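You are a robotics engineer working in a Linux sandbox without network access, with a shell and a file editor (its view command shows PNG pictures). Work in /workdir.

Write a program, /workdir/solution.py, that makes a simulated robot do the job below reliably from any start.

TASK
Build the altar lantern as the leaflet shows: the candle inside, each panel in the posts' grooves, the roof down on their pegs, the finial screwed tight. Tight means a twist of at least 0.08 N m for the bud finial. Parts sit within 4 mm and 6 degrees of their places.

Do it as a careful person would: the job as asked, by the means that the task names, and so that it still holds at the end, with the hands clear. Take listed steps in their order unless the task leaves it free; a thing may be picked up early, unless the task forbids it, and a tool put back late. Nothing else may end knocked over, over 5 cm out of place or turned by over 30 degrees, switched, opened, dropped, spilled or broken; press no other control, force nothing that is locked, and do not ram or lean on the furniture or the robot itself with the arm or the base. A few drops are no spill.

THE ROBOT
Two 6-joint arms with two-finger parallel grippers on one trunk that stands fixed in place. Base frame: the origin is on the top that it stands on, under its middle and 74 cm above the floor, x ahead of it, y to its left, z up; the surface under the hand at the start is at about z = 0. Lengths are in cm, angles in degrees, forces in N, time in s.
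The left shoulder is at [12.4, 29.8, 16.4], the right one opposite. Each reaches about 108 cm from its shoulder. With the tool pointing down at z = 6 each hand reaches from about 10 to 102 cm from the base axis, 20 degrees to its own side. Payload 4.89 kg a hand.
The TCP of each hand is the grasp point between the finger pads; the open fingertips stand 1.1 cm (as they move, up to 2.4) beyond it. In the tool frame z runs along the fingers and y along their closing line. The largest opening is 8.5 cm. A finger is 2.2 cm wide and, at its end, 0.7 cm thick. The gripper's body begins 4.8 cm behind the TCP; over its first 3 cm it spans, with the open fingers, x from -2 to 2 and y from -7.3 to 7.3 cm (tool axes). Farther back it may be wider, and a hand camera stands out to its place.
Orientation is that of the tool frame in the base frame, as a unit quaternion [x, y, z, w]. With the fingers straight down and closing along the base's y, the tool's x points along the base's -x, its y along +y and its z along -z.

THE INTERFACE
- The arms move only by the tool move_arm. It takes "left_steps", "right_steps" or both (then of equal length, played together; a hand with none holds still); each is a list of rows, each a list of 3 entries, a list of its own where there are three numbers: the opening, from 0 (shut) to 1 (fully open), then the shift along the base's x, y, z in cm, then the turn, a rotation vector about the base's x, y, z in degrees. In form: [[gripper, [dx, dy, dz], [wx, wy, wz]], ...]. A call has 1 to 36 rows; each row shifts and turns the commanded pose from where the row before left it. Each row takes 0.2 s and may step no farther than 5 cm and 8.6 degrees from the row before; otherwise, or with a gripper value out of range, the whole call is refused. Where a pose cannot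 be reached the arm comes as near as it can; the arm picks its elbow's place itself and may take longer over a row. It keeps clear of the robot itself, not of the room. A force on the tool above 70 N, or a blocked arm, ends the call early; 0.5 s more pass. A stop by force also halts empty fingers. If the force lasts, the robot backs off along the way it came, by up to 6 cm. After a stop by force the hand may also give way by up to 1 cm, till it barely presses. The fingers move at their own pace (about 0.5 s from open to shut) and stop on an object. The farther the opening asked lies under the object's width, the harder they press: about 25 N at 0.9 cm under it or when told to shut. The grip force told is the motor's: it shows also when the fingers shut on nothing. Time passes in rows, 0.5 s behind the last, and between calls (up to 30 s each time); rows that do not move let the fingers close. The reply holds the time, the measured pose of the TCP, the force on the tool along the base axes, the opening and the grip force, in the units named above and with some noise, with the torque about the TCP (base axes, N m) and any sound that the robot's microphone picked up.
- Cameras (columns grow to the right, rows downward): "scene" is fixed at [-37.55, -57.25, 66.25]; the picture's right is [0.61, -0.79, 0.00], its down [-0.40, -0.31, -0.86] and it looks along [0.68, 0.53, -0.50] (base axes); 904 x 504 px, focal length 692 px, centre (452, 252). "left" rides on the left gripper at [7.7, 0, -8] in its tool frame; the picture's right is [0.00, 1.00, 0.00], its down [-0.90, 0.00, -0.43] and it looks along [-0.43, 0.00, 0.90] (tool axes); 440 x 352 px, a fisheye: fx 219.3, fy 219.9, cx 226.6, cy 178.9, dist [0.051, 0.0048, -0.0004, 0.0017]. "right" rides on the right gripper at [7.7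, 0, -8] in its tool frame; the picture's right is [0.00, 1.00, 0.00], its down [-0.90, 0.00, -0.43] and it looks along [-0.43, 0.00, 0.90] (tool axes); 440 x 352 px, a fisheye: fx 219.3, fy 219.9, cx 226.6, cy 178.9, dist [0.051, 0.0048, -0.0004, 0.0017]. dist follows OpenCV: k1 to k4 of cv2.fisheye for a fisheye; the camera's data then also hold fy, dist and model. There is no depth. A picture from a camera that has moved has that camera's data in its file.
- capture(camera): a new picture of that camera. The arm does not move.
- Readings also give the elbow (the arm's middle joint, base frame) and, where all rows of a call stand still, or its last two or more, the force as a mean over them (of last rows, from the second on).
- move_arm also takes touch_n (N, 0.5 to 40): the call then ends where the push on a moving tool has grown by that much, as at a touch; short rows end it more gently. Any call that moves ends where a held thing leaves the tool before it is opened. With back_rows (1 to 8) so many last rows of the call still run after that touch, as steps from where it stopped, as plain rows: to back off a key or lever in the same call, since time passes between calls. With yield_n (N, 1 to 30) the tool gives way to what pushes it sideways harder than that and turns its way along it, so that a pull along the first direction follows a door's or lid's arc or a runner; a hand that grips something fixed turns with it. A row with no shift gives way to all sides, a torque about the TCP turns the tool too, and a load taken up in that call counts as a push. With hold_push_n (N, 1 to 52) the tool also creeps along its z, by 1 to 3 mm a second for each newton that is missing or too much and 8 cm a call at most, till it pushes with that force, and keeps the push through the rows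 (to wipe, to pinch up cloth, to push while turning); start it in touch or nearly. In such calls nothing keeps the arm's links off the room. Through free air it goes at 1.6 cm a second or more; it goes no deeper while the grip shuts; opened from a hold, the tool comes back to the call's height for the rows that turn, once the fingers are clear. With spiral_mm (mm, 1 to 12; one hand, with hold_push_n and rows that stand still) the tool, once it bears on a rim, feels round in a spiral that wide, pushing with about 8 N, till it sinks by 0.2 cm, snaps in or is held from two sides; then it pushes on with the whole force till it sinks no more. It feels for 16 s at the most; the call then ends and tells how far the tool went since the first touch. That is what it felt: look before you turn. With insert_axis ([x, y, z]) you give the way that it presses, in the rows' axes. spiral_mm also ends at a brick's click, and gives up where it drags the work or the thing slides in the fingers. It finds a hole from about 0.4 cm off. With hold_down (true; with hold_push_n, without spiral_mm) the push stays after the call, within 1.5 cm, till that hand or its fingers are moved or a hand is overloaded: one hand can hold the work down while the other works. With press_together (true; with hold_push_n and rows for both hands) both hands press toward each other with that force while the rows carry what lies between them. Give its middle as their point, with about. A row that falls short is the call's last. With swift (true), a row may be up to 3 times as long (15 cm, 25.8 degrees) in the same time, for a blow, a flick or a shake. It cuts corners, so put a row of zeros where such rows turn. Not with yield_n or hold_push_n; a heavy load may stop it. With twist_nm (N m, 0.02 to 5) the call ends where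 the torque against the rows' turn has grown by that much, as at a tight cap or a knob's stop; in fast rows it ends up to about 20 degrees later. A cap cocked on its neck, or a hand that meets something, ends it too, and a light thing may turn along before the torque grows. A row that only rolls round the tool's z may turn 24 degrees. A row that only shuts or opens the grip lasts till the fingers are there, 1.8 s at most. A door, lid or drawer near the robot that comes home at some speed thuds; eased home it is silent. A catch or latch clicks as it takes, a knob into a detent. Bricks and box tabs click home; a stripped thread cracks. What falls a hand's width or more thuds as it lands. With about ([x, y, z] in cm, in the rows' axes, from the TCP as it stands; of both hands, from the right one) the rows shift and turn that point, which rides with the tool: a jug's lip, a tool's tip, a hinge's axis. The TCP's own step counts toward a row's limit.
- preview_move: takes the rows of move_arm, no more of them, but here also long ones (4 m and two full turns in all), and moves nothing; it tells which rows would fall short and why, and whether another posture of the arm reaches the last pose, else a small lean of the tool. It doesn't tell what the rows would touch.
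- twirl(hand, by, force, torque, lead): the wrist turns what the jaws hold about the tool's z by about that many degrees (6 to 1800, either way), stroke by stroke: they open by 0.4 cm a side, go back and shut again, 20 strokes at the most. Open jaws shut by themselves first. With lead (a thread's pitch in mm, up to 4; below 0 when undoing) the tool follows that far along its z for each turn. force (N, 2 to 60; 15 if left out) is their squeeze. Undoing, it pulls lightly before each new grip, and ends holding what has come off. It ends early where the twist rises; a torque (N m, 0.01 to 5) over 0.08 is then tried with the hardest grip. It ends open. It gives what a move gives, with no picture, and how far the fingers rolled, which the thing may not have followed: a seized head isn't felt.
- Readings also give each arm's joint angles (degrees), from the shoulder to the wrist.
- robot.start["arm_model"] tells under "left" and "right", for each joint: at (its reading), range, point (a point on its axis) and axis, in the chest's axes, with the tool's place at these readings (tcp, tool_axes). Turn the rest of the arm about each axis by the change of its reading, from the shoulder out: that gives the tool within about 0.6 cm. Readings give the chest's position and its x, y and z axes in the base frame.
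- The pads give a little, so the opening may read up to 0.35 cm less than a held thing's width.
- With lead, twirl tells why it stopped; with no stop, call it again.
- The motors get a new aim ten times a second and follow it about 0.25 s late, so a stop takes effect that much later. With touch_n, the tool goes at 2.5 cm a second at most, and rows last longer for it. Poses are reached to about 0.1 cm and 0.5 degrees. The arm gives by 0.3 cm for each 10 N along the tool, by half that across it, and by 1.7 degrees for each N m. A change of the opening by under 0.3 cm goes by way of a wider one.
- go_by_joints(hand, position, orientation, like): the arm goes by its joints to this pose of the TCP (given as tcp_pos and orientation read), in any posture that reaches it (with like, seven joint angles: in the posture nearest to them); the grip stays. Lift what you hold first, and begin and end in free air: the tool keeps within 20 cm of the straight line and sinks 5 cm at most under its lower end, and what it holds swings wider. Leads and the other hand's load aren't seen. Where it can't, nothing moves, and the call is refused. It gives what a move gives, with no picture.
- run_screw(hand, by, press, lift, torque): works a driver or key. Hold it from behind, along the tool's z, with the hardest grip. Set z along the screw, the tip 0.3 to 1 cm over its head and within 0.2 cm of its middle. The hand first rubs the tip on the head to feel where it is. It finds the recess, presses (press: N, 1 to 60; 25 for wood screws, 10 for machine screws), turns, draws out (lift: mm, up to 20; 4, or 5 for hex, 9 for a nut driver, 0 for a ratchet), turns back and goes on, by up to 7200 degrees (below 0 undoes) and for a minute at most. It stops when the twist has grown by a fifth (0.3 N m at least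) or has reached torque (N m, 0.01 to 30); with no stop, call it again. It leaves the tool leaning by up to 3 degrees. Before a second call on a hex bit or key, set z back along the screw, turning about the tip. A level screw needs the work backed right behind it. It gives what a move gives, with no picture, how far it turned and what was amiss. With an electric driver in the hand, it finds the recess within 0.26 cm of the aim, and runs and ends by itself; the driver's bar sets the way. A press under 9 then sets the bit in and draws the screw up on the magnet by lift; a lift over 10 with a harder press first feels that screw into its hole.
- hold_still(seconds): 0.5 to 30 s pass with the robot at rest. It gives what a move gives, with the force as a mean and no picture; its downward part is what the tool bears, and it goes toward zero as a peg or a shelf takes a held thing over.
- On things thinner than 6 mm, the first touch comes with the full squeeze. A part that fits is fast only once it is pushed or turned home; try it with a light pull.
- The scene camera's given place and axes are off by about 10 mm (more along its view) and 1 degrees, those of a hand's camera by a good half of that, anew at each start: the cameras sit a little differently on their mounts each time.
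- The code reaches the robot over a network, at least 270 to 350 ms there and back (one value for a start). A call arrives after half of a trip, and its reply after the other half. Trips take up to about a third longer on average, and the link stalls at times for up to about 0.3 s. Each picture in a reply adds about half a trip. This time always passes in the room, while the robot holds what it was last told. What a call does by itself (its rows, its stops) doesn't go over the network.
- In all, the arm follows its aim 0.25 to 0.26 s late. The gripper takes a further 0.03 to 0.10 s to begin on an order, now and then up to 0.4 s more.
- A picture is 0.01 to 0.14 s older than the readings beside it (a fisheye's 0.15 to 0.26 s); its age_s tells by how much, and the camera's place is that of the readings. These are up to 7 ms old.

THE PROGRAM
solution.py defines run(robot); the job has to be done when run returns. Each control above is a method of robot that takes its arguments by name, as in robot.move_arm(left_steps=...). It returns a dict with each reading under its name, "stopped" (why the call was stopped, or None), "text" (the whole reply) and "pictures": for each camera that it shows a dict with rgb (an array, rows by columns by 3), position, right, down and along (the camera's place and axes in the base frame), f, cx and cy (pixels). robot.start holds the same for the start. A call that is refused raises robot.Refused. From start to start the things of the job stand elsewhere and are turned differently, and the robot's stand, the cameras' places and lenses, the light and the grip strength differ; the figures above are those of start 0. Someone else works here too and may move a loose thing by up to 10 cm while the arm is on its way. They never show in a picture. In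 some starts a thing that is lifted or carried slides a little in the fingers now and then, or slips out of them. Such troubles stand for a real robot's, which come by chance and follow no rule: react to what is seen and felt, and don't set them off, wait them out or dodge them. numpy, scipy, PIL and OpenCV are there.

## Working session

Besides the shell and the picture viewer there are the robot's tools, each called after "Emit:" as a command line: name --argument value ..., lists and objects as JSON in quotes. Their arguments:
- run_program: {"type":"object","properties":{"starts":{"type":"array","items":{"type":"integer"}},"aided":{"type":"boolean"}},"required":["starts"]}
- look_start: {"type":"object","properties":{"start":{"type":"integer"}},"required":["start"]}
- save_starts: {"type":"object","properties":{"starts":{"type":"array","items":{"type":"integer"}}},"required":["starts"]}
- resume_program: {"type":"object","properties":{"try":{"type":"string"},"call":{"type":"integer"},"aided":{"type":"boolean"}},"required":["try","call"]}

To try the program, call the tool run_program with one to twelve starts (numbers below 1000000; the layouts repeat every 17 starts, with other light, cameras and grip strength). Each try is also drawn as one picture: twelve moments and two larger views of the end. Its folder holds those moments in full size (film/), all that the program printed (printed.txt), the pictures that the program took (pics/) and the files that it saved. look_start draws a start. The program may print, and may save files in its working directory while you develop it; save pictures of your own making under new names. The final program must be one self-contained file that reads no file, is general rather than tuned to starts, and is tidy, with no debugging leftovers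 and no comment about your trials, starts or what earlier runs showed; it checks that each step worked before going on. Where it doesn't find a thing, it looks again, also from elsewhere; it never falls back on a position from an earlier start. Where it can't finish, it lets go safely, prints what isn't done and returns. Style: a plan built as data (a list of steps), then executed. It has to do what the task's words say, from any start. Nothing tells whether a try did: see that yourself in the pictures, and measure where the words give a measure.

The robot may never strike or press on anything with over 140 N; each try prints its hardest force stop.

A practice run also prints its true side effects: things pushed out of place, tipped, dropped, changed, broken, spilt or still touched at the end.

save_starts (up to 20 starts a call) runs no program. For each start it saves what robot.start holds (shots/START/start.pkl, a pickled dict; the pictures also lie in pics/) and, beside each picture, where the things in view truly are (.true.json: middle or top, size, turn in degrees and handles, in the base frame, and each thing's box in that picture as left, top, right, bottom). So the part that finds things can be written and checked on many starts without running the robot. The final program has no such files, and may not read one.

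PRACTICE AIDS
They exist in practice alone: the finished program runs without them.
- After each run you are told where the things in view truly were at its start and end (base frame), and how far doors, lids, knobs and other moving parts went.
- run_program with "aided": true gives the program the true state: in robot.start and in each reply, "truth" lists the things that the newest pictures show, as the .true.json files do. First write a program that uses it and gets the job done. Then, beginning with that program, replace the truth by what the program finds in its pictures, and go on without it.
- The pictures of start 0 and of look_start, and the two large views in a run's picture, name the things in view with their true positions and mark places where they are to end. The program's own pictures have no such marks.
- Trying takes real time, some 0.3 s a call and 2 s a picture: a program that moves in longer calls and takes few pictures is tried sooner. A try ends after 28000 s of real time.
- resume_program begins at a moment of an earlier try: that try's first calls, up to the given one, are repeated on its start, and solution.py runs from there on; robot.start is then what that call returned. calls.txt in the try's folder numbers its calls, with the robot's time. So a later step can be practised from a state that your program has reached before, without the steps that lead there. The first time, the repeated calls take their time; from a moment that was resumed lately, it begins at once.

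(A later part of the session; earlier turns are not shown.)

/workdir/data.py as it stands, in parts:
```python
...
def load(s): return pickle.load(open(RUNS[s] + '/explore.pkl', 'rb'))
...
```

View /workdir/view/f.png

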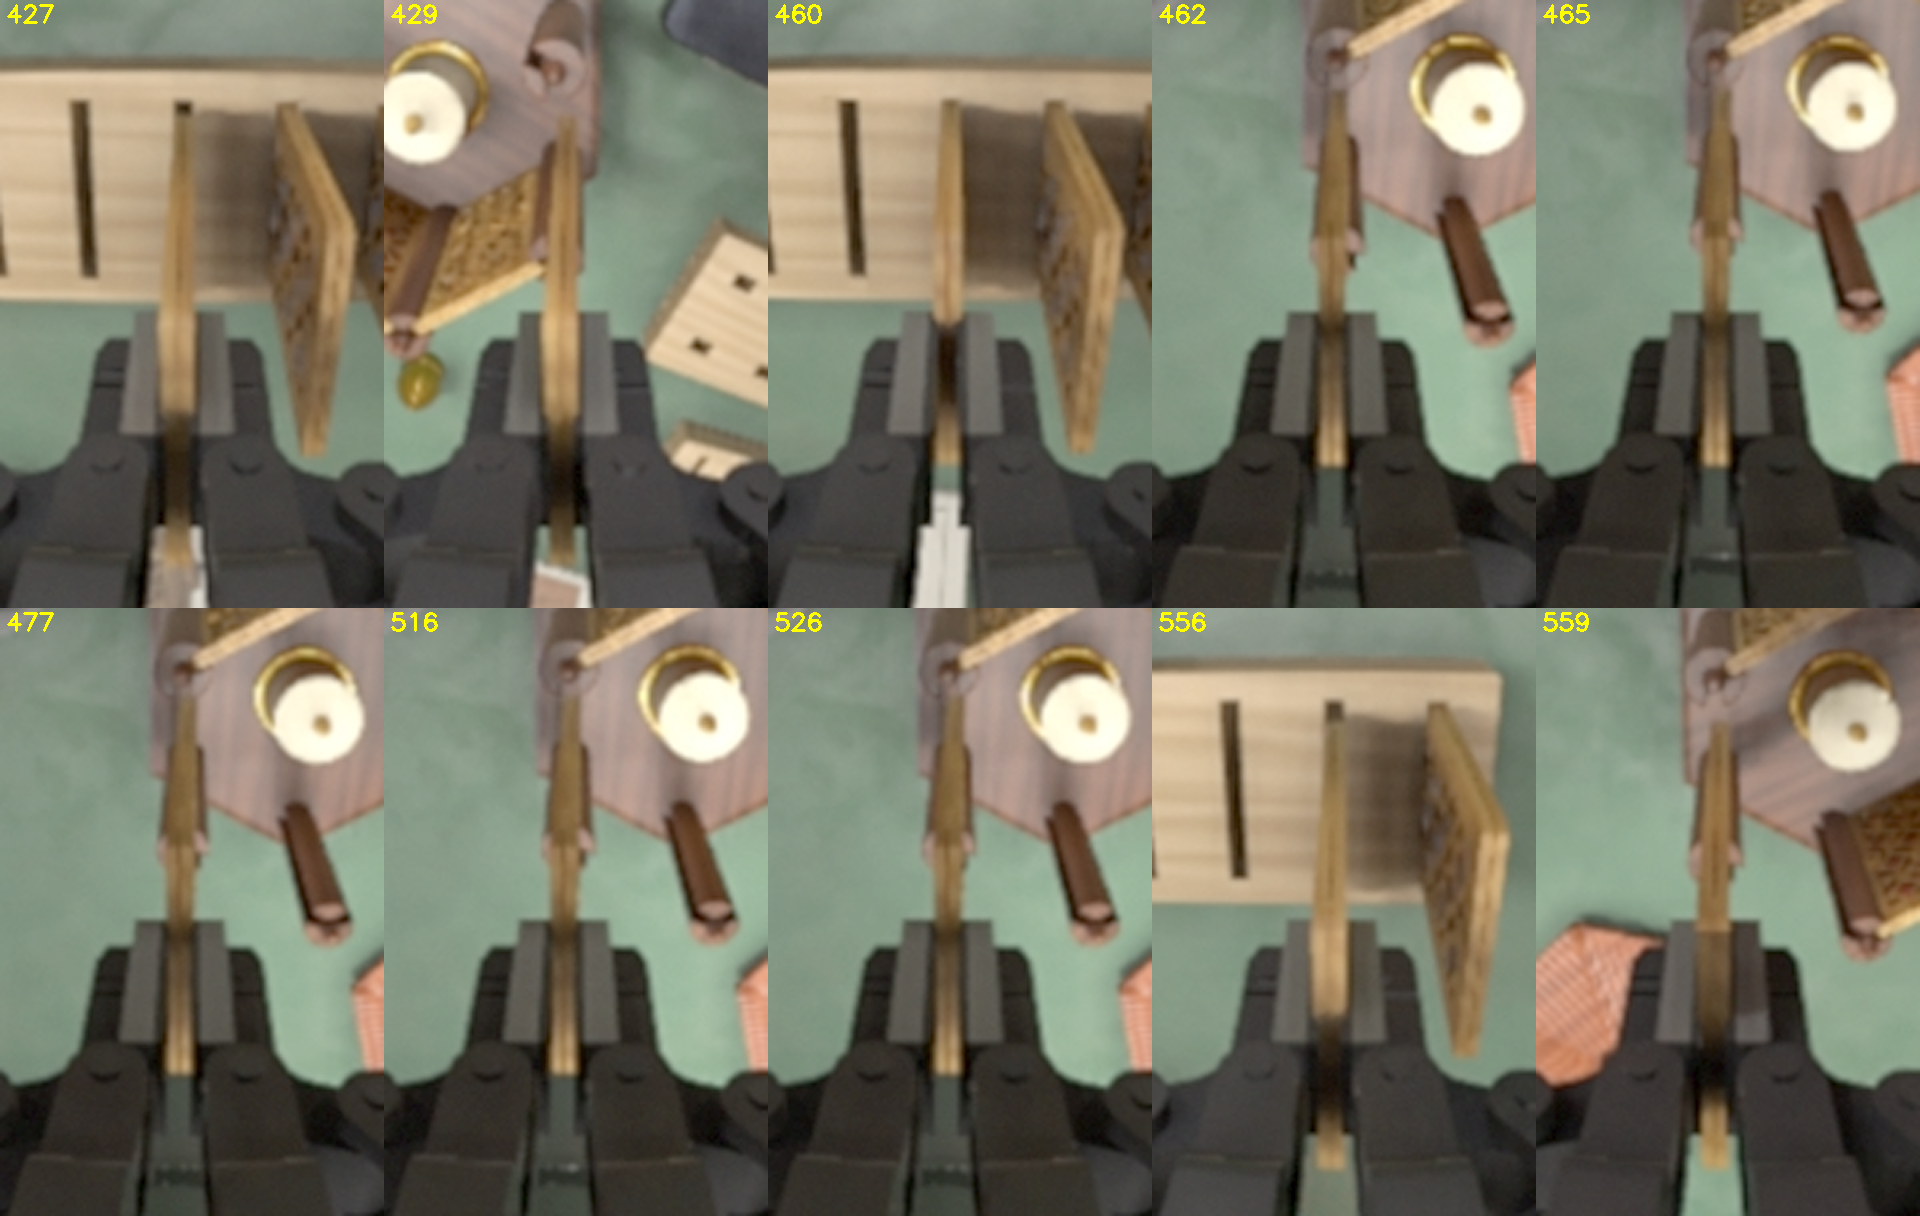

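```bash
cd /workdir; sed -n 1365,1873p solution.py
```

```text
# height: of the TCP over the part's foot; bite: how far the fingers reach down its sides;
# opening, shut, width: of the jaws before, asked and when holding; turns, pitches: of the tool about the part, best first;
# period: the turn after which the part fits its place again; twists: what eases it past the rim of its place;
# play: how it may shift in the jaws (a panel shows the camera only its edge, so its slide is felt instead).
Handling = namedtuple('Handling', 'height bite opening shut width turns pitches period twists play')
ANY_TURN = range(0, 360, 30)
ROUND_PLAY, DANGLING_PLAY = (0.1, 0.02, 0.15, 0, 1.0, 0), (0.05, 0.05, 0.1, 5.0, 1.5, 1.0)
STANDING = {
    'candle': Handling(3.6, 2.8, 6.0, 2.9, 3.75, ANY_TURN, (0, 20, 35), 30, (), ROUND_PLAY),
    'post': Handling(11.5, 2.9, 3.4, 1.0, 2.0, (0, 10, -10, 180), (0, 15), 360, (2, -4, 6, -8),
                     (0.05, 0.02, 0.15, 0.1, 1.0, 4.0)),
    'panel': Handling(9.2, 3.2, 1.7, 0.0, 0.5, (0, 180), (0, 15), 180, (), None),
    'roof': Handling(5.95, 1.5, 5.0, 2.2, 3.4, ANY_TURN, (0,), 60, (1.5, -3), (0.1, 0.02, 0.1, 0.1, 1.0, 2.0)),
    'finial': Handling(2.75, 1.7, 4.6, 1.8, 2.65, ANY_TURN, (0, 20, 35), 30, (), ROUND_PLAY),
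}
SLANTS = (45, 60, -60, 30, -45, -30, 75, -75, 90, -90, 15, 0, 105, -105)
LYING = {
    'candle': STANDING['candle']._replace(height=2.6, bite=1.0, pitches=SLANTS),
    'post': STANDING['post']._replace(height=9.5, bite=1.0, opening=4.0, pitches=SLANTS, period=180,
                                      twists=(2.5, -5, 7.5, -10, 12.5, -15)),
    'panel': STANDING['panel']._replace(height=8.0, bite=1.0, opening=7.2, shut=4.8, width=5.76, pitches=SLANTS,
                                        twists=(1.5, -3), play=(0.1, 0.02, 0.15, 0.3, 3.0, 0.5)),
    'finial': STANDING['finial']._replace(height=1.9, bite=0.8, pitches=SLANTS),
}
ON_EDGE = STANDING['panel']._replace(height=8.6, bite=1.0, opening=2.0, pitches=SLANTS, twists=(1.5, -3))
HOVER, LIFT = 3.2, 3.0
PROBES = [ORIGIN] * 2 + [radius * heading(angle + 450 * radius) for radius in (0.1, 0.2) for angle in (0, 180, 90, 270)]
THREAD_PITCH, THREAD_TURNS, TIGHT = 0.1, 6, 0.12
ATTEMPTS = 5

# A grasp is the tool's frame in the part's, and the turn with which the part is then set down.
Grasp = namedtuple('Grasp', 'arm how local spin')
Step = namedtuple('Step', 'name action kind onto local entry')


def grip_frame(how, turn, pitch):
    return tool_frames(tool_pose((how.height + 0.012 * abs(pitch) * (how.bite > 1)) * UP, turn, pitch))


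def undersides(part):
    """The handlings for a part that leans or lies, each with the way (in its axes) and the distance to what bears it."""
    if part.kind == 'panel':
        yield LYING['panel'], np.copysign(1, -part.pose[2, 1]) * heading(90), PANEL_THICKNESS / 2
        if abs(part.pose[2, 1]) < 0.2:
            yield ON_EDGE, np.copysign(1, -part.pose[2, 0]) * heading(0), 2.2
    elif part.kind in LYING:
        yield LYING[part.kind], heading(bearing(-part.pose[2])), LYING[part.kind].width / 2


def holds(part):
    """The ways to hold a part as it stands, leans or lies: (handling, the tool's frame in the part's, awkwardness)."""
    found, how, edges = [], STANDING[part.kind], outline([Part(part.kind, OWN)])
    stands = part.pose[2, 2] > 0.995 if part.kind in SLOTS else not part.lies
    for turn, pitch in itertools.product(how.turns, how.pitches if stands else ()):
        found.append((how, grip_frame(how, turn, pitch), pitch / 10 + 0.6 * how.turns.index(turn) * (part.kind == 'post')))
    for how, down, under in undersides(part) if part.astray else ():
        lowers = {'post': (0, 2, 4, 6), 'panel': (0, 2)}.get(part.kind, (0,))
        for turn, pitch, lower in itertools.product(bearing(down) + np.array([0, 180]), how.pitches, lowers):
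            tool = frame(-lower * UP) @ grip_frame(how, turn, pitch)
            # The fingertips stop short of what the part lies or leans on.
            tips = apply(tool, np.c_[rectangle(2.2, how.width), np.full(4, fingertip(how.width))])
            beyond = down * np.sign(tool[:3, 2] @ down + 0.01)
            tool = frame(-max((tips @ beyond).max() - under + 0.08, 0) * beyond) @ tool
            body = hand_spheres(how.opening)[:5]
            if (part.pose @ tool)[2, 2] < -0.45 and (cdist(edges, apply(tool, body[:, :3])) > body[:, 3] + 0.3).all():
                found.append((how, tool, 0.15 * (how.pitches.index(pitch) + lower) + 5 * stands + 2 * (how is ON_EDGE)))
    return found


def deepened(how, tool, places, scene):
    """A hold by the fingertips, made as much deeper as there is room behind the part in each of some places."""
    tips = np.c_[np.vstack([rectangle(2.2, how.width + more) for more in (-1, 0, 1.4)]), np.full(12, fingertip(how.width))]
    room = min(leeway(apply(place @ tool, tips), (place @ tool)[:3, 2], scene).min() for place in places)
    return tool @ frame(np.clip(room - 0.1, 0, 0.7) * UP)


def standoff(part, grasp):
    """How far over its grip the open hand stands to look at a part."""
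    over = outline([part])[:, 2].max() - (part.pose @ grasp.local)[2, 3]
    return max(over + fingertip(grasp.how.opening) + 2.0, 4.0)


def load_of(part, in_hand):
    """Spheres, in the tool frame, of a part that is held like this."""
    points = outline([Part(part.kind, in_hand)], 1.5)
    return np.c_[points, np.full(len(points), 0.4)]


class Builder(Finder):
    """Takes parts and sets them in their places."""

    turns = 0.0  # that the finial has made on its thread
    put_off = ()  # the parts for which there was no room in this step
    gripped = None  # the held part's frame in the hand, and the width of the jaws, when they shut

    def grasps(self, part, seat):
        """The ways to take a part and to set it down, best first: (cost, grasp)."""
        # The fingers are known to fit between a standing part's neighbours on its rack and on the lantern.
        columns = [self.columns(), self.columns(part if part.astray else part.root),
                   self.columns(part, (seat.onto or part).root)]
        # The shapes are rough, so a part that is astray gets less room; a lying post only if waiting has not helped.
        needed = 0.4 if part.kind == 'post' and part.lies and part not in self.put_off else -0.5 * part.astray
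        ways, rated = [], []
        for how, local, awkward in holds(part):
            for spin in range(0, 360, how.period):
                places = part.pose, place_of(seat, spin)
                hold = deepened(how, local, places, self.scene(part)) if how is LYING['panel'] else local
                ways.append((how, hold, spin, awkward, *[pose_of(place @ hold) for place in places]))
        for arm in self.arms:
            other = self.other(arm)
            spheres = np.vstack([MAST, other.spheres(self.parking(other)[-1])])
            every, by_source, by_seat = [Obstacles(each, spheres) for each in columns]
            known = {}

            def room(pose, near, opening):
                key = (near, *np.round(pose, 2))
                if key not in known:
                    known[key] = min(arm.clearance(pose, near, opening, NO_LOAD),
                                     arm.clearance(raised(pose, 14), every, opening, NO_LOAD), 3.0)
                return known[key]

            for how, hold, spin, awkward, take, put in ways:
                near_seat = by_seat if how is STANDING[part.kind] else by_source
                least = room(take, by_source, how.opening)
                least = min(least, room(put, near_seat, how.opening)) if least > needed else least
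                if least > needed:
                    rolls = np.array([wrap(pose[3] - arm.swing(pose)[0]) for pose in (take, put)])
                    cost = (np.abs(rolls).sum() + np.ptp(rolls)) / 600 + 1.5 * (arm is not self.active) + awkward
                    rated.append((cost - least + 3 * (least < 0.4), Grasp(arm, how, hold, spin)))
        rated.sort(key=lambda entry: entry[0])
        return rated

    def approach(self, part, seat):
        """Brings the open hand over a part by the best grasp whose whole way is clear; returns that grasp."""
        grasps = [grasp for _, grasp in self.grasps(part, seat)]
        for arm in dict.fromkeys(grasp.arm for grasp in grasps):
            self.make_way(arm)
            tried = []
            for grasp in [grasp for grasp in grasps if grasp.arm is arm]:
                take, put = pose_of(part.pose @ grasp.local), pose_of(place_of(seat, grasp.spin) @ grasp.local)
                if len(tried) == 24 or sum(np.allclose(take, earlier) for earlier in tried) == 2:
                    continue
                tried.append(take)
                arm.grip = grasp.how.opening
                room, there = self.way(arm, raised(take, standoff(part, grasp)))
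                scene = self.surroundings(arm, part), grasp.how.width, load_of(part, np.linalg.inv(grasp.local))
                spare, over = arm.route(raised(take, LIFT), raised(put, seat.entry + HOVER), *scene)
                twist = tool_pose(ORIGIN, np.abs(np.cumsum([0, *grasp.how.twists])).max())
                twisted = [put, put + twist, put - twist]
                clear = min(room, spare) > 0.5 and arm.gaps(twisted, *scene)[0] > 0
                if clear and not arm.refuses(there, [take], over, twisted):
                    arm.follow(there)
                    return grasp
        raise Cramped(f'no arm can take the {part.kind} to its place')

    def shown(self, view, part, local):
        """What share of its edges a view shows of a part near this place on its carrier, and how far off it stands."""
        kept, part.local = part.local, local
        spin = 3 if STANDING[part.kind].period > 30 else 0
        share, _ = track([view], [part], self.scene(), Play((part, (0.1, 0.1, 0.2, 0.5, 0.5, spin), OWN)))
        off, part.local = np.linalg.norm(part.local[:3, 3] - local[:3, 3]), kept
        return share, off

    def turn_about(self, view, part):
        """Notes if a standing post's grooves face the other way, which hardly shows while it lies; tells if they do."""
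        if part.kind != 'post' or part.astray:
            return False
        turns = [part.local, part.local @ upright(0, 0, 0, 180)]
        as_thought, about = [self.shown(view, part, local)[0] for local in turns]
        part.local = turns[bool(about > as_thought + 0.05)]
        return part.local is turns[1]

    def come_to(self, part, seat):
        """Approaches a part until a look from there shows it, and the loose things beside it, in their places."""
        gone = [thing for thing in (self.things['base'], part.root) if thing in self.missing]
        for _ in range(4):
            for thing in gone:
                if thing in self.missing:
                    self.search(thing)
            grasp = self.approach(part, seat)
            view = self.look(grasp.arm)
            near = [thing for thing in self.scene(part) if thing.kind in LOOSE and thing.carrier is None
                    and part.carrier is None and np.linalg.norm(thing.pose[:2, 3] - part.pose[:2, 3]) < 20]
            gone = [thing for thing in (part.root, *near) if not self.sight(view, thing)]
            if not gone and not self.turn_about(view, part):
                return grasp
            self.missing += gone
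        raise Trouble(f'the {part.kind} is not where it was seen')

    def sight_held(self, view, part, grasp):
        """Follows how the held part sits in the jaws; tells how far it has slid down."""
        how, (first, width) = grasp.how, self.gripped
        pivot = upright(0, 0, how.height, bearing(first[1, :3]) - 90)
        if grasp.arm.width < width - 0.1:
            play, guesses = DANGLING_PLAY, [first @ frame((0.3 - how.bite) * UP)]
        elif how.play:
            play, guesses = how.play, [part.local] + [first @ frame(-slide * UP) for slide in np.arange(0.4, how.bite, 0.4)]
        else:
            return 0.0
        trials = [(0.45, guesses[0])]
        for guess in guesses:
            part.local = guess
            share, _ = track([view], [part], self.scene(), Play((part, play, pivot)))
            trials.append((share - 0.06 * (guess is not guesses[0]), part.local))
        part.local = max(trials, key=lambda trial: trial[0])[1]
        slide = (first[:3, 3] - part.local[:3, 3]) @ first[:3, 2]
        if slide < 0.25:
            part.local = part.local @ frame(slide * UP)
        return slide

    def reach_down(self, part, grasp):
        """Lowers the open hand round the part that it stands over; returns the pose aimed at."""
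        arm, pose = grasp.arm, pose_of(part.pose @ grasp.local)
        over = standoff(part, grasp)
        if arm.glide(raised(pose, over - 1.2)) or arm.lower(arm.pose[2] - pose[2] - 0.8, 0.5, 6) or arm.glide(pose):
            arm.rise(over)
            raise Cramped(f'the fingers met something by the {part.kind}')
        return pose

    def take(self, part, grasp):
        """Shuts the hand that stands over a part on it."""
        arm, pose = grasp.arm, self.reach_down(part, grasp)
        sits = np.linalg.inv(arm.tool) @ part.pose
        arm.set_grip(grasp.how.shut)
        if abs(arm.width - grasp.how.width) > 0.35:
            self.release(part, grasp, None)
            raise Trouble(f'the fingers did not get the {part.kind}')
        part.carrier, part.local = arm.hand, np.linalg.inv(tool_frames(pose)) @ part.pose
        part.local[[0, 2], 3] = sits[[0, 2], 3]
        arm.load, self.gripped = load_of(part, part.local), (part.local, arm.width)

    def lift(self, part, grasp):
        """Lifts a part, and checks that it has come along."""
        grasp.arm.rise(LIFT)
        if self.sight_held(self.look(grasp.arm), part, grasp) > grasp.how.bite / 4:
            raise Trouble(f'the {part.kind} slid in the fingers')

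    def seat_pose(self, part, seat, grasp):
        """The pose of the tool that puts the held part on a seat."""
        return pose_of(place_of(seat, grasp.spin) @ np.linalg.inv(part.local))

    def feel_in(self, part, grasp, seated, entry):
        """Lowers the held part past the rim of its place and presses it home; tells whether it got there."""
        arm, foot, rim = grasp.arm, part.local[:3, 3], max(entry - 0.45, 0.28)

        def height():
            return arm.pose[2] - seated[2]

        touched = height() > entry and (arm.glide(raised(seated, entry + 0.4), foot)
                                        or arm.lower(height() - rim + 0.4, 0.12, 4))
        if height() > entry + 0.35:
            # It meets the rim early, so it has slid down in the jaws.
            part.local = part.local @ frame((entry - height()) * UP)
            return False
        for twist in (0, *grasp.how.twists):
            if height() > rim:
                arm.push(7, 5, twist, foot)
        if height() > rim:
            return False
        touched = touched and height() < 0.18 or arm.lower(height() + grasp.how.bite, 0.35, 5)
        for force in (8, 14):
            if height() > 0.18:
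                arm.push(force, 8 + int(2.5 * height()))
        return touched and height() < max(entry / 3, 0.28)

    def insert(self, part, seat, grasp):
        """Carries the held part to a seat and feels it in, looking again after each miss."""
        arm = grasp.arm
        for probe in PROBES:
            seated = self.seat_pose(part, seat, grasp)
            if np.linalg.norm(arm.pose[:2] - seated[:2]) > 1:
                self.travel(arm, raised(seated, seat.entry + HOVER))
            view = self.look(arm)
            self.sight_held(view, part, grasp)
            if seat.onto and not self.sight(view, seat.onto):
                self.missing.append(seat.onto.root)
                self.search(seat.onto.root)
                continue
            seated = self.seat_pose(part, seat, grasp)
            seated[:3] += apply(upright(0, 0, 0, seated[3]), probe)
            if self.feel_in(part, grasp, seated, seat.entry):
                return
            arm.rise(self.seat_pose(part, seat, grasp)[2] + seat.entry + 2 - arm.pose[2])
        raise Trouble(f'the {part.kind} does not go into its place')

    def release(self, part, grasp, seat):
        """Opens the hand and draws it off a part that is now on a seat, or (None) somewhere unknown."""
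        arm = grasp.arm
        arm.set_grip(grasp.how.opening)
        arm.load = NO_LOAD
        if seat:
            part.carrier, part.local = seat.onto, seat.local @ upright(0, 0, 0, grasp.spin)
        else:
            self.lose(part)
        arm.rise(standoff(part, grasp), 1.0)

    def put_back(self, part, grasp, origin):
        """Returns a held part to where it came from; failing that, sets it down on whatever is under it."""
        grasp = grasp._replace(spin=0)
        try:
            self.insert(part, origin, grasp)
        except Trouble as trouble:
            origin, down = None, isinstance(trouble, Slipped)
            with suppress(Trouble):
                while not down and part.pose[2, 3] > -0.5:
                    down = grasp.arm.lower(5, 0.4, 4)
        self.release(part, grasp, origin)

    def move(self, part, seat):
        """Takes a part to a seat; the hand is open and clear of it afterwards, whatever happened."""
        grasp = self.come_to(part, seat)
        origin = self.seat_of(part)
        self.seats[part] += [origin, seat]
        self.take(part, grasp)
        try:
            self.lift(part, grasp)
            self.insert(part, seat, grasp)
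        except Slipped:
            self.release(part, grasp, None)
            raise
        except Trouble:
            self.put_back(part, grasp, origin)
            raise
        self.release(part, grasp, seat)

    def inspect(self, part):
        """Checks that a part stands on its seat."""
        view = self.look(self.active)
        self.sight(view, part.carrier)
        share, off = self.shown(view, part, part.local)
        if share < 0.5 or off > 0.35:
            self.lose(part)
            raise Trouble(f'the {part.kind} is not seen in its place')

    def effort(self, part, seat):
        """The cost of the best grasp that takes a part to a seat; a panel's foot becomes the end that serves better."""
        ends = []
        for part.local in [part.local] + [turned(part, part.local, (0, 180, 0))] * (part.kind == 'panel'):
            ends.append((min([cost for cost, _ in self.grasps(part, seat)], default=np.inf), part.local))
        cost, part.local = min(ends, key=lambda end: end[0])
        return cost

    def clear_spots(self, part):
        """Seats where the bench has most room for a part to rest much as it does now."""
        cells = self.cells[(np.abs(self.cells - [32, 0]) < [16, 50]).all(1)]
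        room = cdist(cells, np.vstack([self.columns(part), *[arm.foot for arm in self.arms]])[:, :2]).min(1)
        level = settled(part, levelled(part))
        level[:2, 3] -= apply(level, part.middle)[:2]
        for _ in range(3):
            spot = cells[room.argmax()]
            room[np.linalg.norm(cells - spot, axis=1) < 12] = 0
            yield from (Seat(None, upright(*spot, 0, yaw) @ level, 0.5) for yaw in range(0, 360, 60))

    def detour(self, part, spot, seat):
        """The cost of taking a part to a seat by way of a spot."""
        here, part.local = part.local, spot.local
        onward, part.local = self.effort(part, seat), here
        return onward + (self.effort(part, spot) if onward < np.inf else 0)

    def escapes(self, part):
        """Shifts that bring a lying part into the open, best first; across its length the fingertips hold it best."""
        scene, edges = self.scene(part), outline([part])[:, :2]
        columns, cells = cKDTree(self.columns(part)[:, :2]), cKDTree(self.cells)
        height, rated = settled(part, part.pose, scene)[2, 3], []
        for way in heading(np.arange(0, 360, 15)):
            for length in np.arange(0.5, 10.1, 0.5):
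                if settled(part, frame(length * way) @ part.pose, scene)[2, 3] > height + 0.1:
                    break
                there = edges + length * way[:2]
                room = columns.query(there)[0].min()
                if length % 2 == 0 and room > 2 and cells.query(there)[0].max() < 1:
                    rated.append((0.15 * length - min(room, 6) + 6 * (way @ part.pose[:3, 2]) ** 2, length * way))
        return [shift for _, shift in sorted(rated, key=lambda entry: entry[0])]

    def drag(self, part):
        """Sets the fingertips on a part that lies hemmed in and draws it into the open, if a hand can get at it."""
        opening, shifts = 0.45 * LYING[part.kind].width, self.escapes(part)
        x, y, z = apply(part.pose, part.middle)
        top = outline([part])[:, 2].max()
        for arm in (self.active, self.other(self.active)) if shifts else ():
            self.make_way(arm)
            arm.grip, scene = opening, (self.surroundings(arm, part), opening, NO_LOAD)
            for shift, turn in itertools.product(shifts[:12], (0, 180)):
                first = arm.unwound(tool_pose((x, y, top + fingertip(opening)), bearing(part.pose[:3, 2]) + turn))
                stroke = arm.leg(first, first + tool_pose(shift, 0))
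                room, there = self.way(arm, raised(first, 3)) if arm.clearance(stroke, *scene) > -0.5 else (0, None)
                if room > 0.5 and not arm.refuses(there, stroke):
                    arm.follow(there)
                    self.lose(part)
                    if not arm.glide(raised(first, 0.8)) and arm.lower(top - z + 1, 0.2, 3):
                        arm.send([(shift / 20, STILL[1])] * 20, hold_push_n=8, insert_axis=[0, 0, -1])
                        part.local = frame(shift) @ part.local
                    return arm.rise(4)

    def rescue(self, part, seat):
        """Takes a part that is astray to a seat; where that is too cramped, by way of a clear spot."""
        if part.kind == 'post' and part.lies:
            self.find_roll(part)
        with suppress(Cramped):
            self.effort(part, seat)
            return self.move(part, seat)
        rated = [(self.detour(part, spot, seat), spot) for spot in list(self.clear_spots(part))]
        for cost, spot in sorted(rated, key=lambda entry: entry[0])[:4]:
            if cost < np.inf:
                with suppress(Cramped):
                    self.effort(part, spot)
                    self.move(part, spot)
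                    break
        self.effort(part, seat)
        self.move(part, seat)

    def mount(self, part, seat):
        """Sets a part in its place; a post or panel that is astray is first stood in its rack again."""
        if part in self.put_off and part.lies and part.kind in LYING and part not in self.missing:
            self.drag(part)
        if part in self.missing:
            self.search(part)
            if part.carrier is seat.onto and np.allclose(part.local[:3, 3], seat.local[:3, 3]):
                return
        if part.astray and part.kind in SLOTS:
            self.rescue(part, self.seats[part][0])
        if part.astray:
            self.rescue(part, seat)
        else:
            self.move(part, seat)
        self.inspect(part)

    def approach_upright(self, part):
        """Brings the open hand over a part so that the wrist has most room to roll; returns that grasp."""
        how = STANDING[part.kind]
        rolls = np.linspace(-110, 110, 12)[:, None] * tool_pose(ORIGIN, 1)
        for arm in (self.active, self.other(self.active)):
            self.make_way(arm)
            arm.grip = how.opening
            scene = self.surroundings(arm, part.root), how.opening, NO_LOAD
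            grasps = [Grasp(arm, how, grip_frame(how, turn, 0), 0) for turn in range(0, 360, 15)]
            rooms = [arm.clearance(pose_of(part.pose @ grasp.local) + rolls, *scene) for grasp in grasps]
            grasp = grasps[np.argmax(rooms)]
            pose = pose_of(part.pose @ grasp.local)
            room, there = self.way(arm, raised(pose, standoff(part, grasp)))
            if min(room, max(rooms)) > 0.5 and not arm.refuses(there, [pose]):
                arm.follow(there)
                return grasp
        raise Trouble(f'no arm has room to turn the {part.kind}')

    def screw(self, part, seat):
        """Turns the part that rests on its stud until it is tight."""
        if part in self.missing:
            self.mount(part, self.seats[part][-1])
        grasp = self.approach_upright(part)
        arm = grasp.arm
        self.inspect(part)
        pose, before = self.reach_down(part, grasp), self.turns
        for _ in range(2 * THREAD_TURNS):
            stopped = arm.twirl(360, TIGHT, THREAD_PITCH)
            self.turns += arm.reply['fingers rolled'] / 360
            if stopped:
                break
            arm.glide(tool_pose(pose[:3] - THREAD_PITCH * (min(self.turns, THREAD_TURNS) - before) * UP, arm.pose[3]))
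        tight = 'twist' in stopped and self.turns > THREAD_TURNS - 1
        short = THREAD_PITCH * max(THREAD_TURNS - self.turns, 0)
        self.seats[part].append(seat._replace(local=seat.local @ frame(short * UP)))
        self.release(part, grasp, self.seats[part][-1])
        if not tight:
            raise Trouble(f'the {part.kind} is not tight after {self.turns:.1f} turns')

    def perform(self, step):
        """Does a step of the plan, trying again after trouble; a post or panel that is hemmed in waits for a later step."""
        spares = [part for part in self.parts if part.kind == step.kind
                  and not (part.kind in SLOTS and part.rides_on(self.things['base']))]
        self.put_off = []
        for _ in range(ATTEMPTS + len(spares)):
            try:
                return step.action(self, spares[0], Seat(self.things[step.onto], step.local, step.entry))
            except Trouble as trouble:
                print(f'{step.name}: {trouble}')
                if isinstance(trouble, Cramped):
                    self.put_off.append(spares[0])
                    spares.append(spares.pop(0))
        raise Trouble(f'{step.name} keeps failing')


# ---------------------------------------------------------------- the plan

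PANEL_CIRCLE = POST_CIRCLE * np.cos(np.radians(30))
PLAN = [
    Step('candle', Builder.mount, 'candle', 'base', upright(0, 0, BASE_TOP), 0.6),
    *[Step(f'post {n + 1}', Builder.mount, 'post', 'base',
           upright(0, 0, 0, 60 * n) @ upright(POST_CIRCLE, 0, BASE_TOP - TENON), TENON) for n in range(6)],
    *[Step(f'panel {n + 1}', Builder.mount, 'panel', 'base',
           upright(0, 0, 0, 60 * n + 30) @ upright(PANEL_CIRCLE, 0, BASE_TOP, 90), PANEL_HEIGHT) for n in range(6)],
    Step('roof', Builder.mount, 'roof', 'base', upright(0, 0, 13.25), 1.0),
    Step('finial on its stud', Builder.mount, 'finial', 'roof', upright(0, 0, 5.85), 0.45),
    Step('finial tight', Builder.screw, 'finial', 'roof', upright(0, 0, 5.25), 0),
]


def run(robot):
    builder, to_do = Builder(robot), list(PLAN)
    try:
        builder.take_stock()
        while to_do:
            builder.perform(to_do[0])
            to_do.pop(0)
    except (Trouble, robot.Refused) as trouble:
        print(f'Stopped: {trouble}. Not done: {", ".join(step.name for step in to_do)}.')
    with suppress(Trouble, robot.Refused):
        builder.withdraw()
```

```bash
cd /workdir; cat runs/043_start1004/printed.txt; python3 - <<'E'
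import cv2,glob,numpy as np
fs=sorted(glob.glob('runs/043_start1001/pics/*.png'))[-70:]
T=[]
for f in fs:
    im=cv2.resize(cv2.imread(f)[40:320,100:350],(196,220)); cv2.putText(im,f.split('/')[-1][:-4],(6,16),0,0.45,(0,255,255),1); T.append(im)
cv2.imwrite('view/d.png',np.vstack([np.hstack(T[i:i+10]) for i in range(0,70,10)]))

# the picture after each lift and over each seat, for every try: find repeats (camera nearly at the same place twice running)
import json
for r in sorted(glob.glob('runs/04[34]_start*')):
    fs=sorted(glob.glob(r+'/pics/*.json'))
    fs=[f for f in fs if not f.endswith('.true.json')]
    P=[]
    for f in fs:
        d=json.load(open(f)); P.append(d.get('position'))
    print(r[-4:],len(fs),len(glob.glob(r+'/pics/*.png')), [f.split('/')[-1][:3] for f in fs][-64:-58])
E
```

```text
post 4: it slipped out of the fingers
post 4: no arm can take the post to its place
post 5: the fingers met something by the post
post 6: the post does not go into its place
1000 94 94 ['105', '108', '111', '118', '131', '133']
1001 99 99 ['125', '128', '132', '135', '148', '151']
1002 94 94 ['106', '110', '114', '129', '131', '141']
1003 94 94 ['105', '108', '111', '115', '133', '135']
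1004 151 151 ['436', '441', '454', '469', '470', '481']
1006 93 93 ['102', '105', '108', '112', '128', '130']
1007 94 94 ['106', '109', '112', '116', '136', '138']
1008 94 94 ['105', '108', '111', '115', '129', '131']
1009 95 95 ['108', '111', '115', '132', '134', '147']
1010 94 94 ['106', '109', '112', '116', '130', '132']
1011 94 94 ['106', '109', '113', '117', '132', '134']
1012 94 94 ['105', '108', '111', '115', '132', '134']
1013 95 95 ['108', '111', '115', '130', '132', '141']
1014 95 95 ['108', '111', '115', '135', '137', '148']
1015 94 94 ['105', '108', '111', '115', '133', '135']
1016 96 96 ['116', '120', '134', '137', '148', '154']
1017 96 96 ['113', '120', '133', '135', '148', '151']
1018 95 95 ['107', '110', '114', '129', '131', '141']
1019 93 93 ['101', '104', '107', '111', '125', '127']
1020 107 107 ['194', '210', '220', '223', '238', '240']
1021 96 96 ['112', '116', '129', '132', '145', '149']
1022 95 95 ['110', '114', '134', '137', '148', '154']
1023 94 94 ['105', '108', '112', '116', '133', '135']
```

View /workdir/view/d.png

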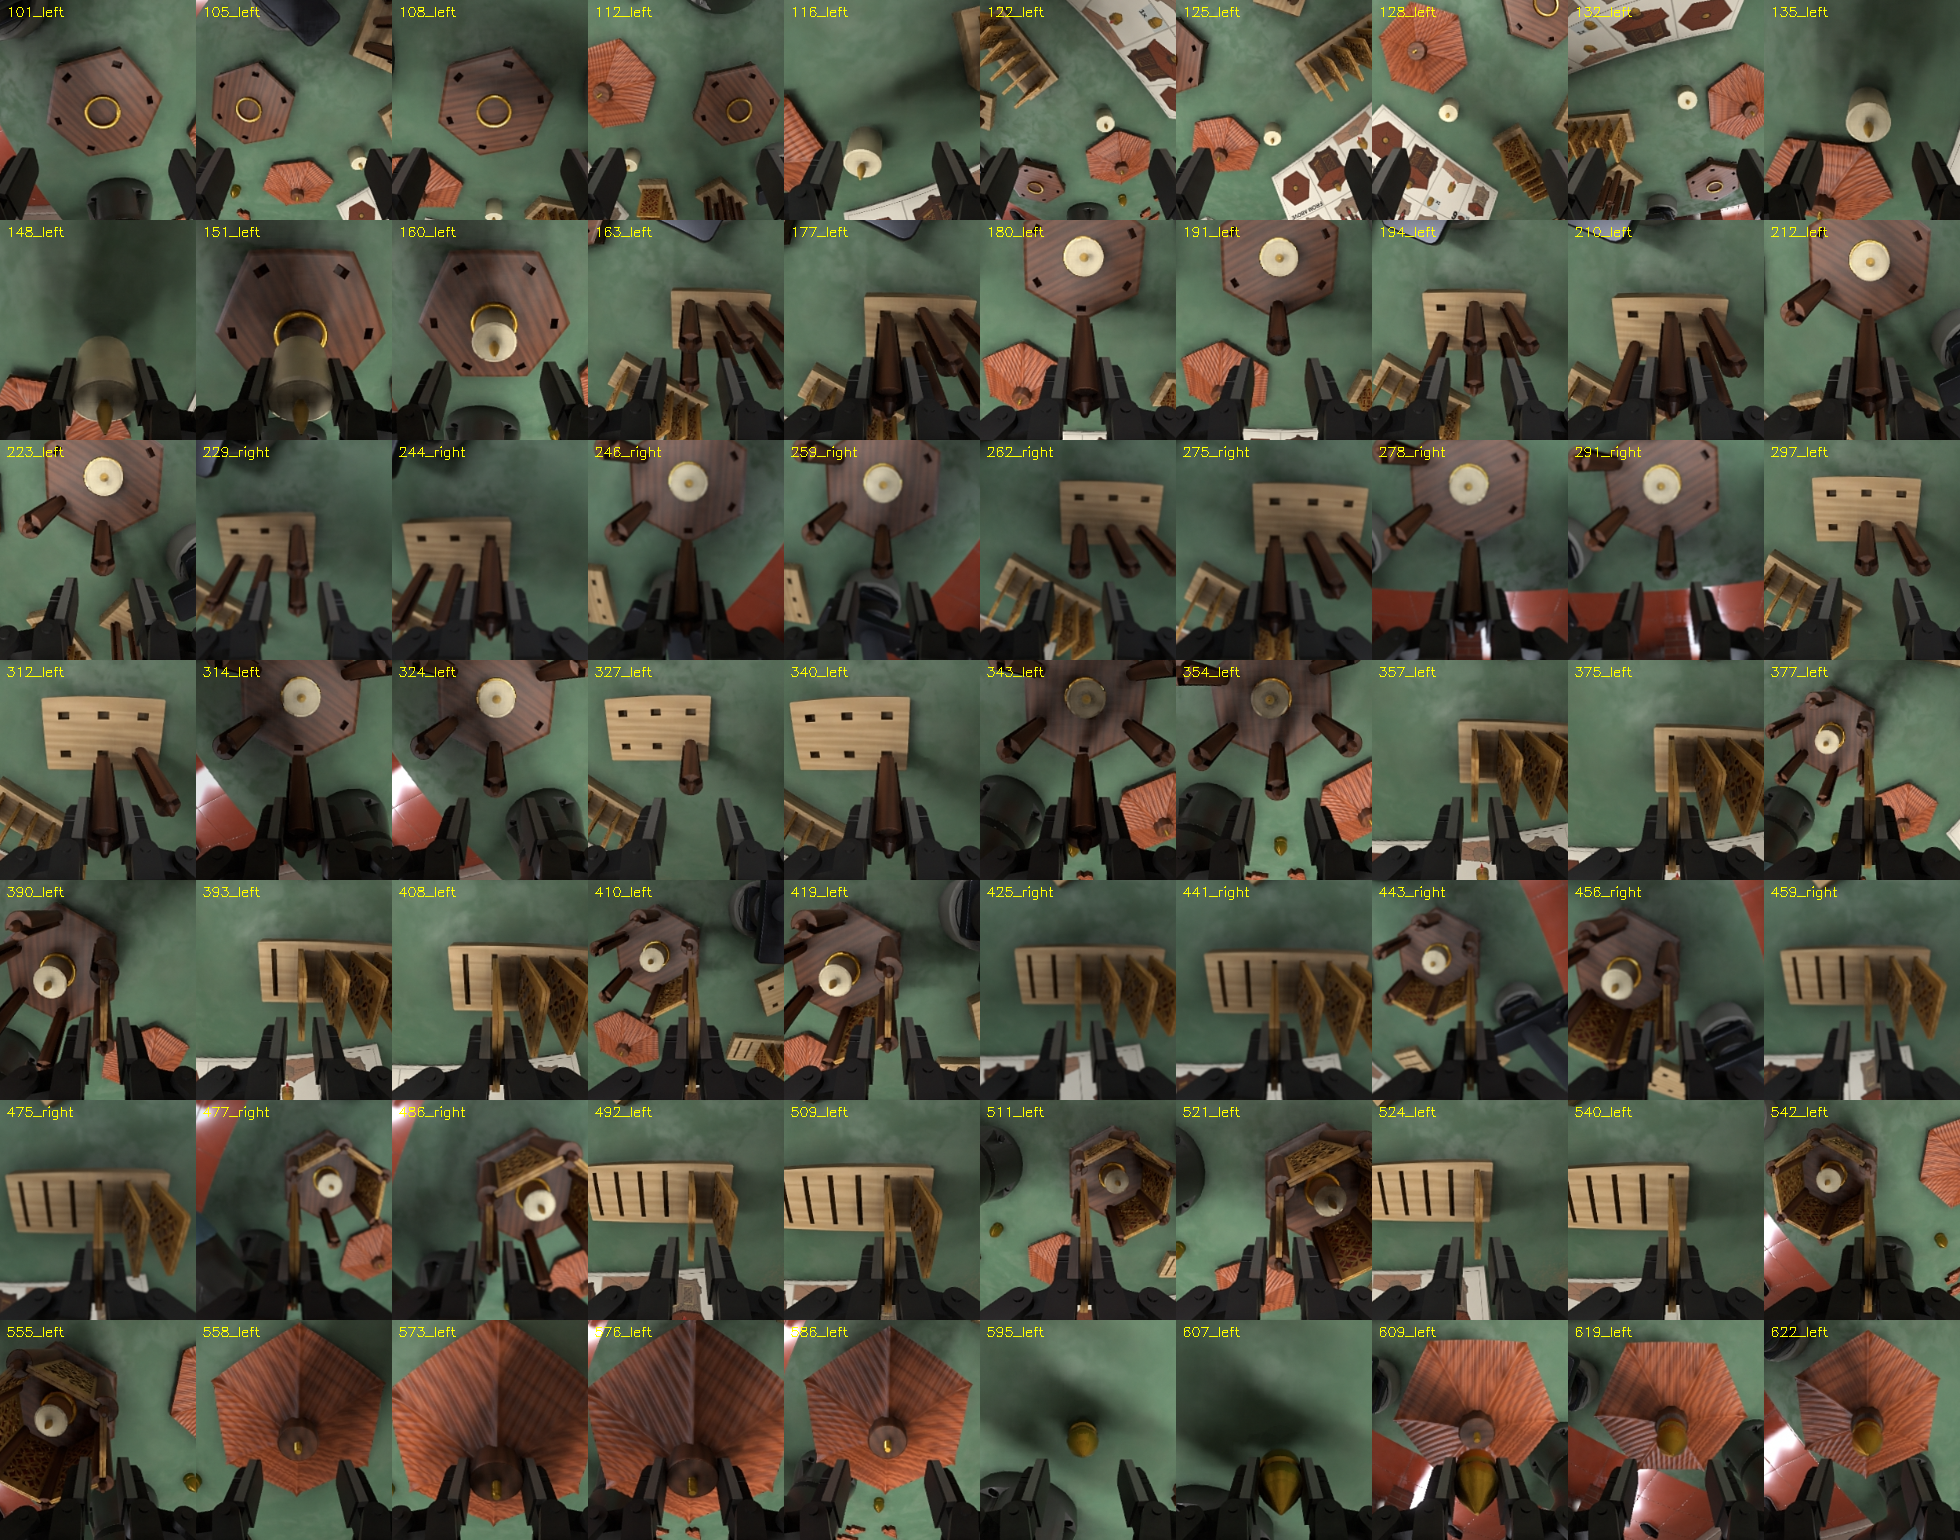

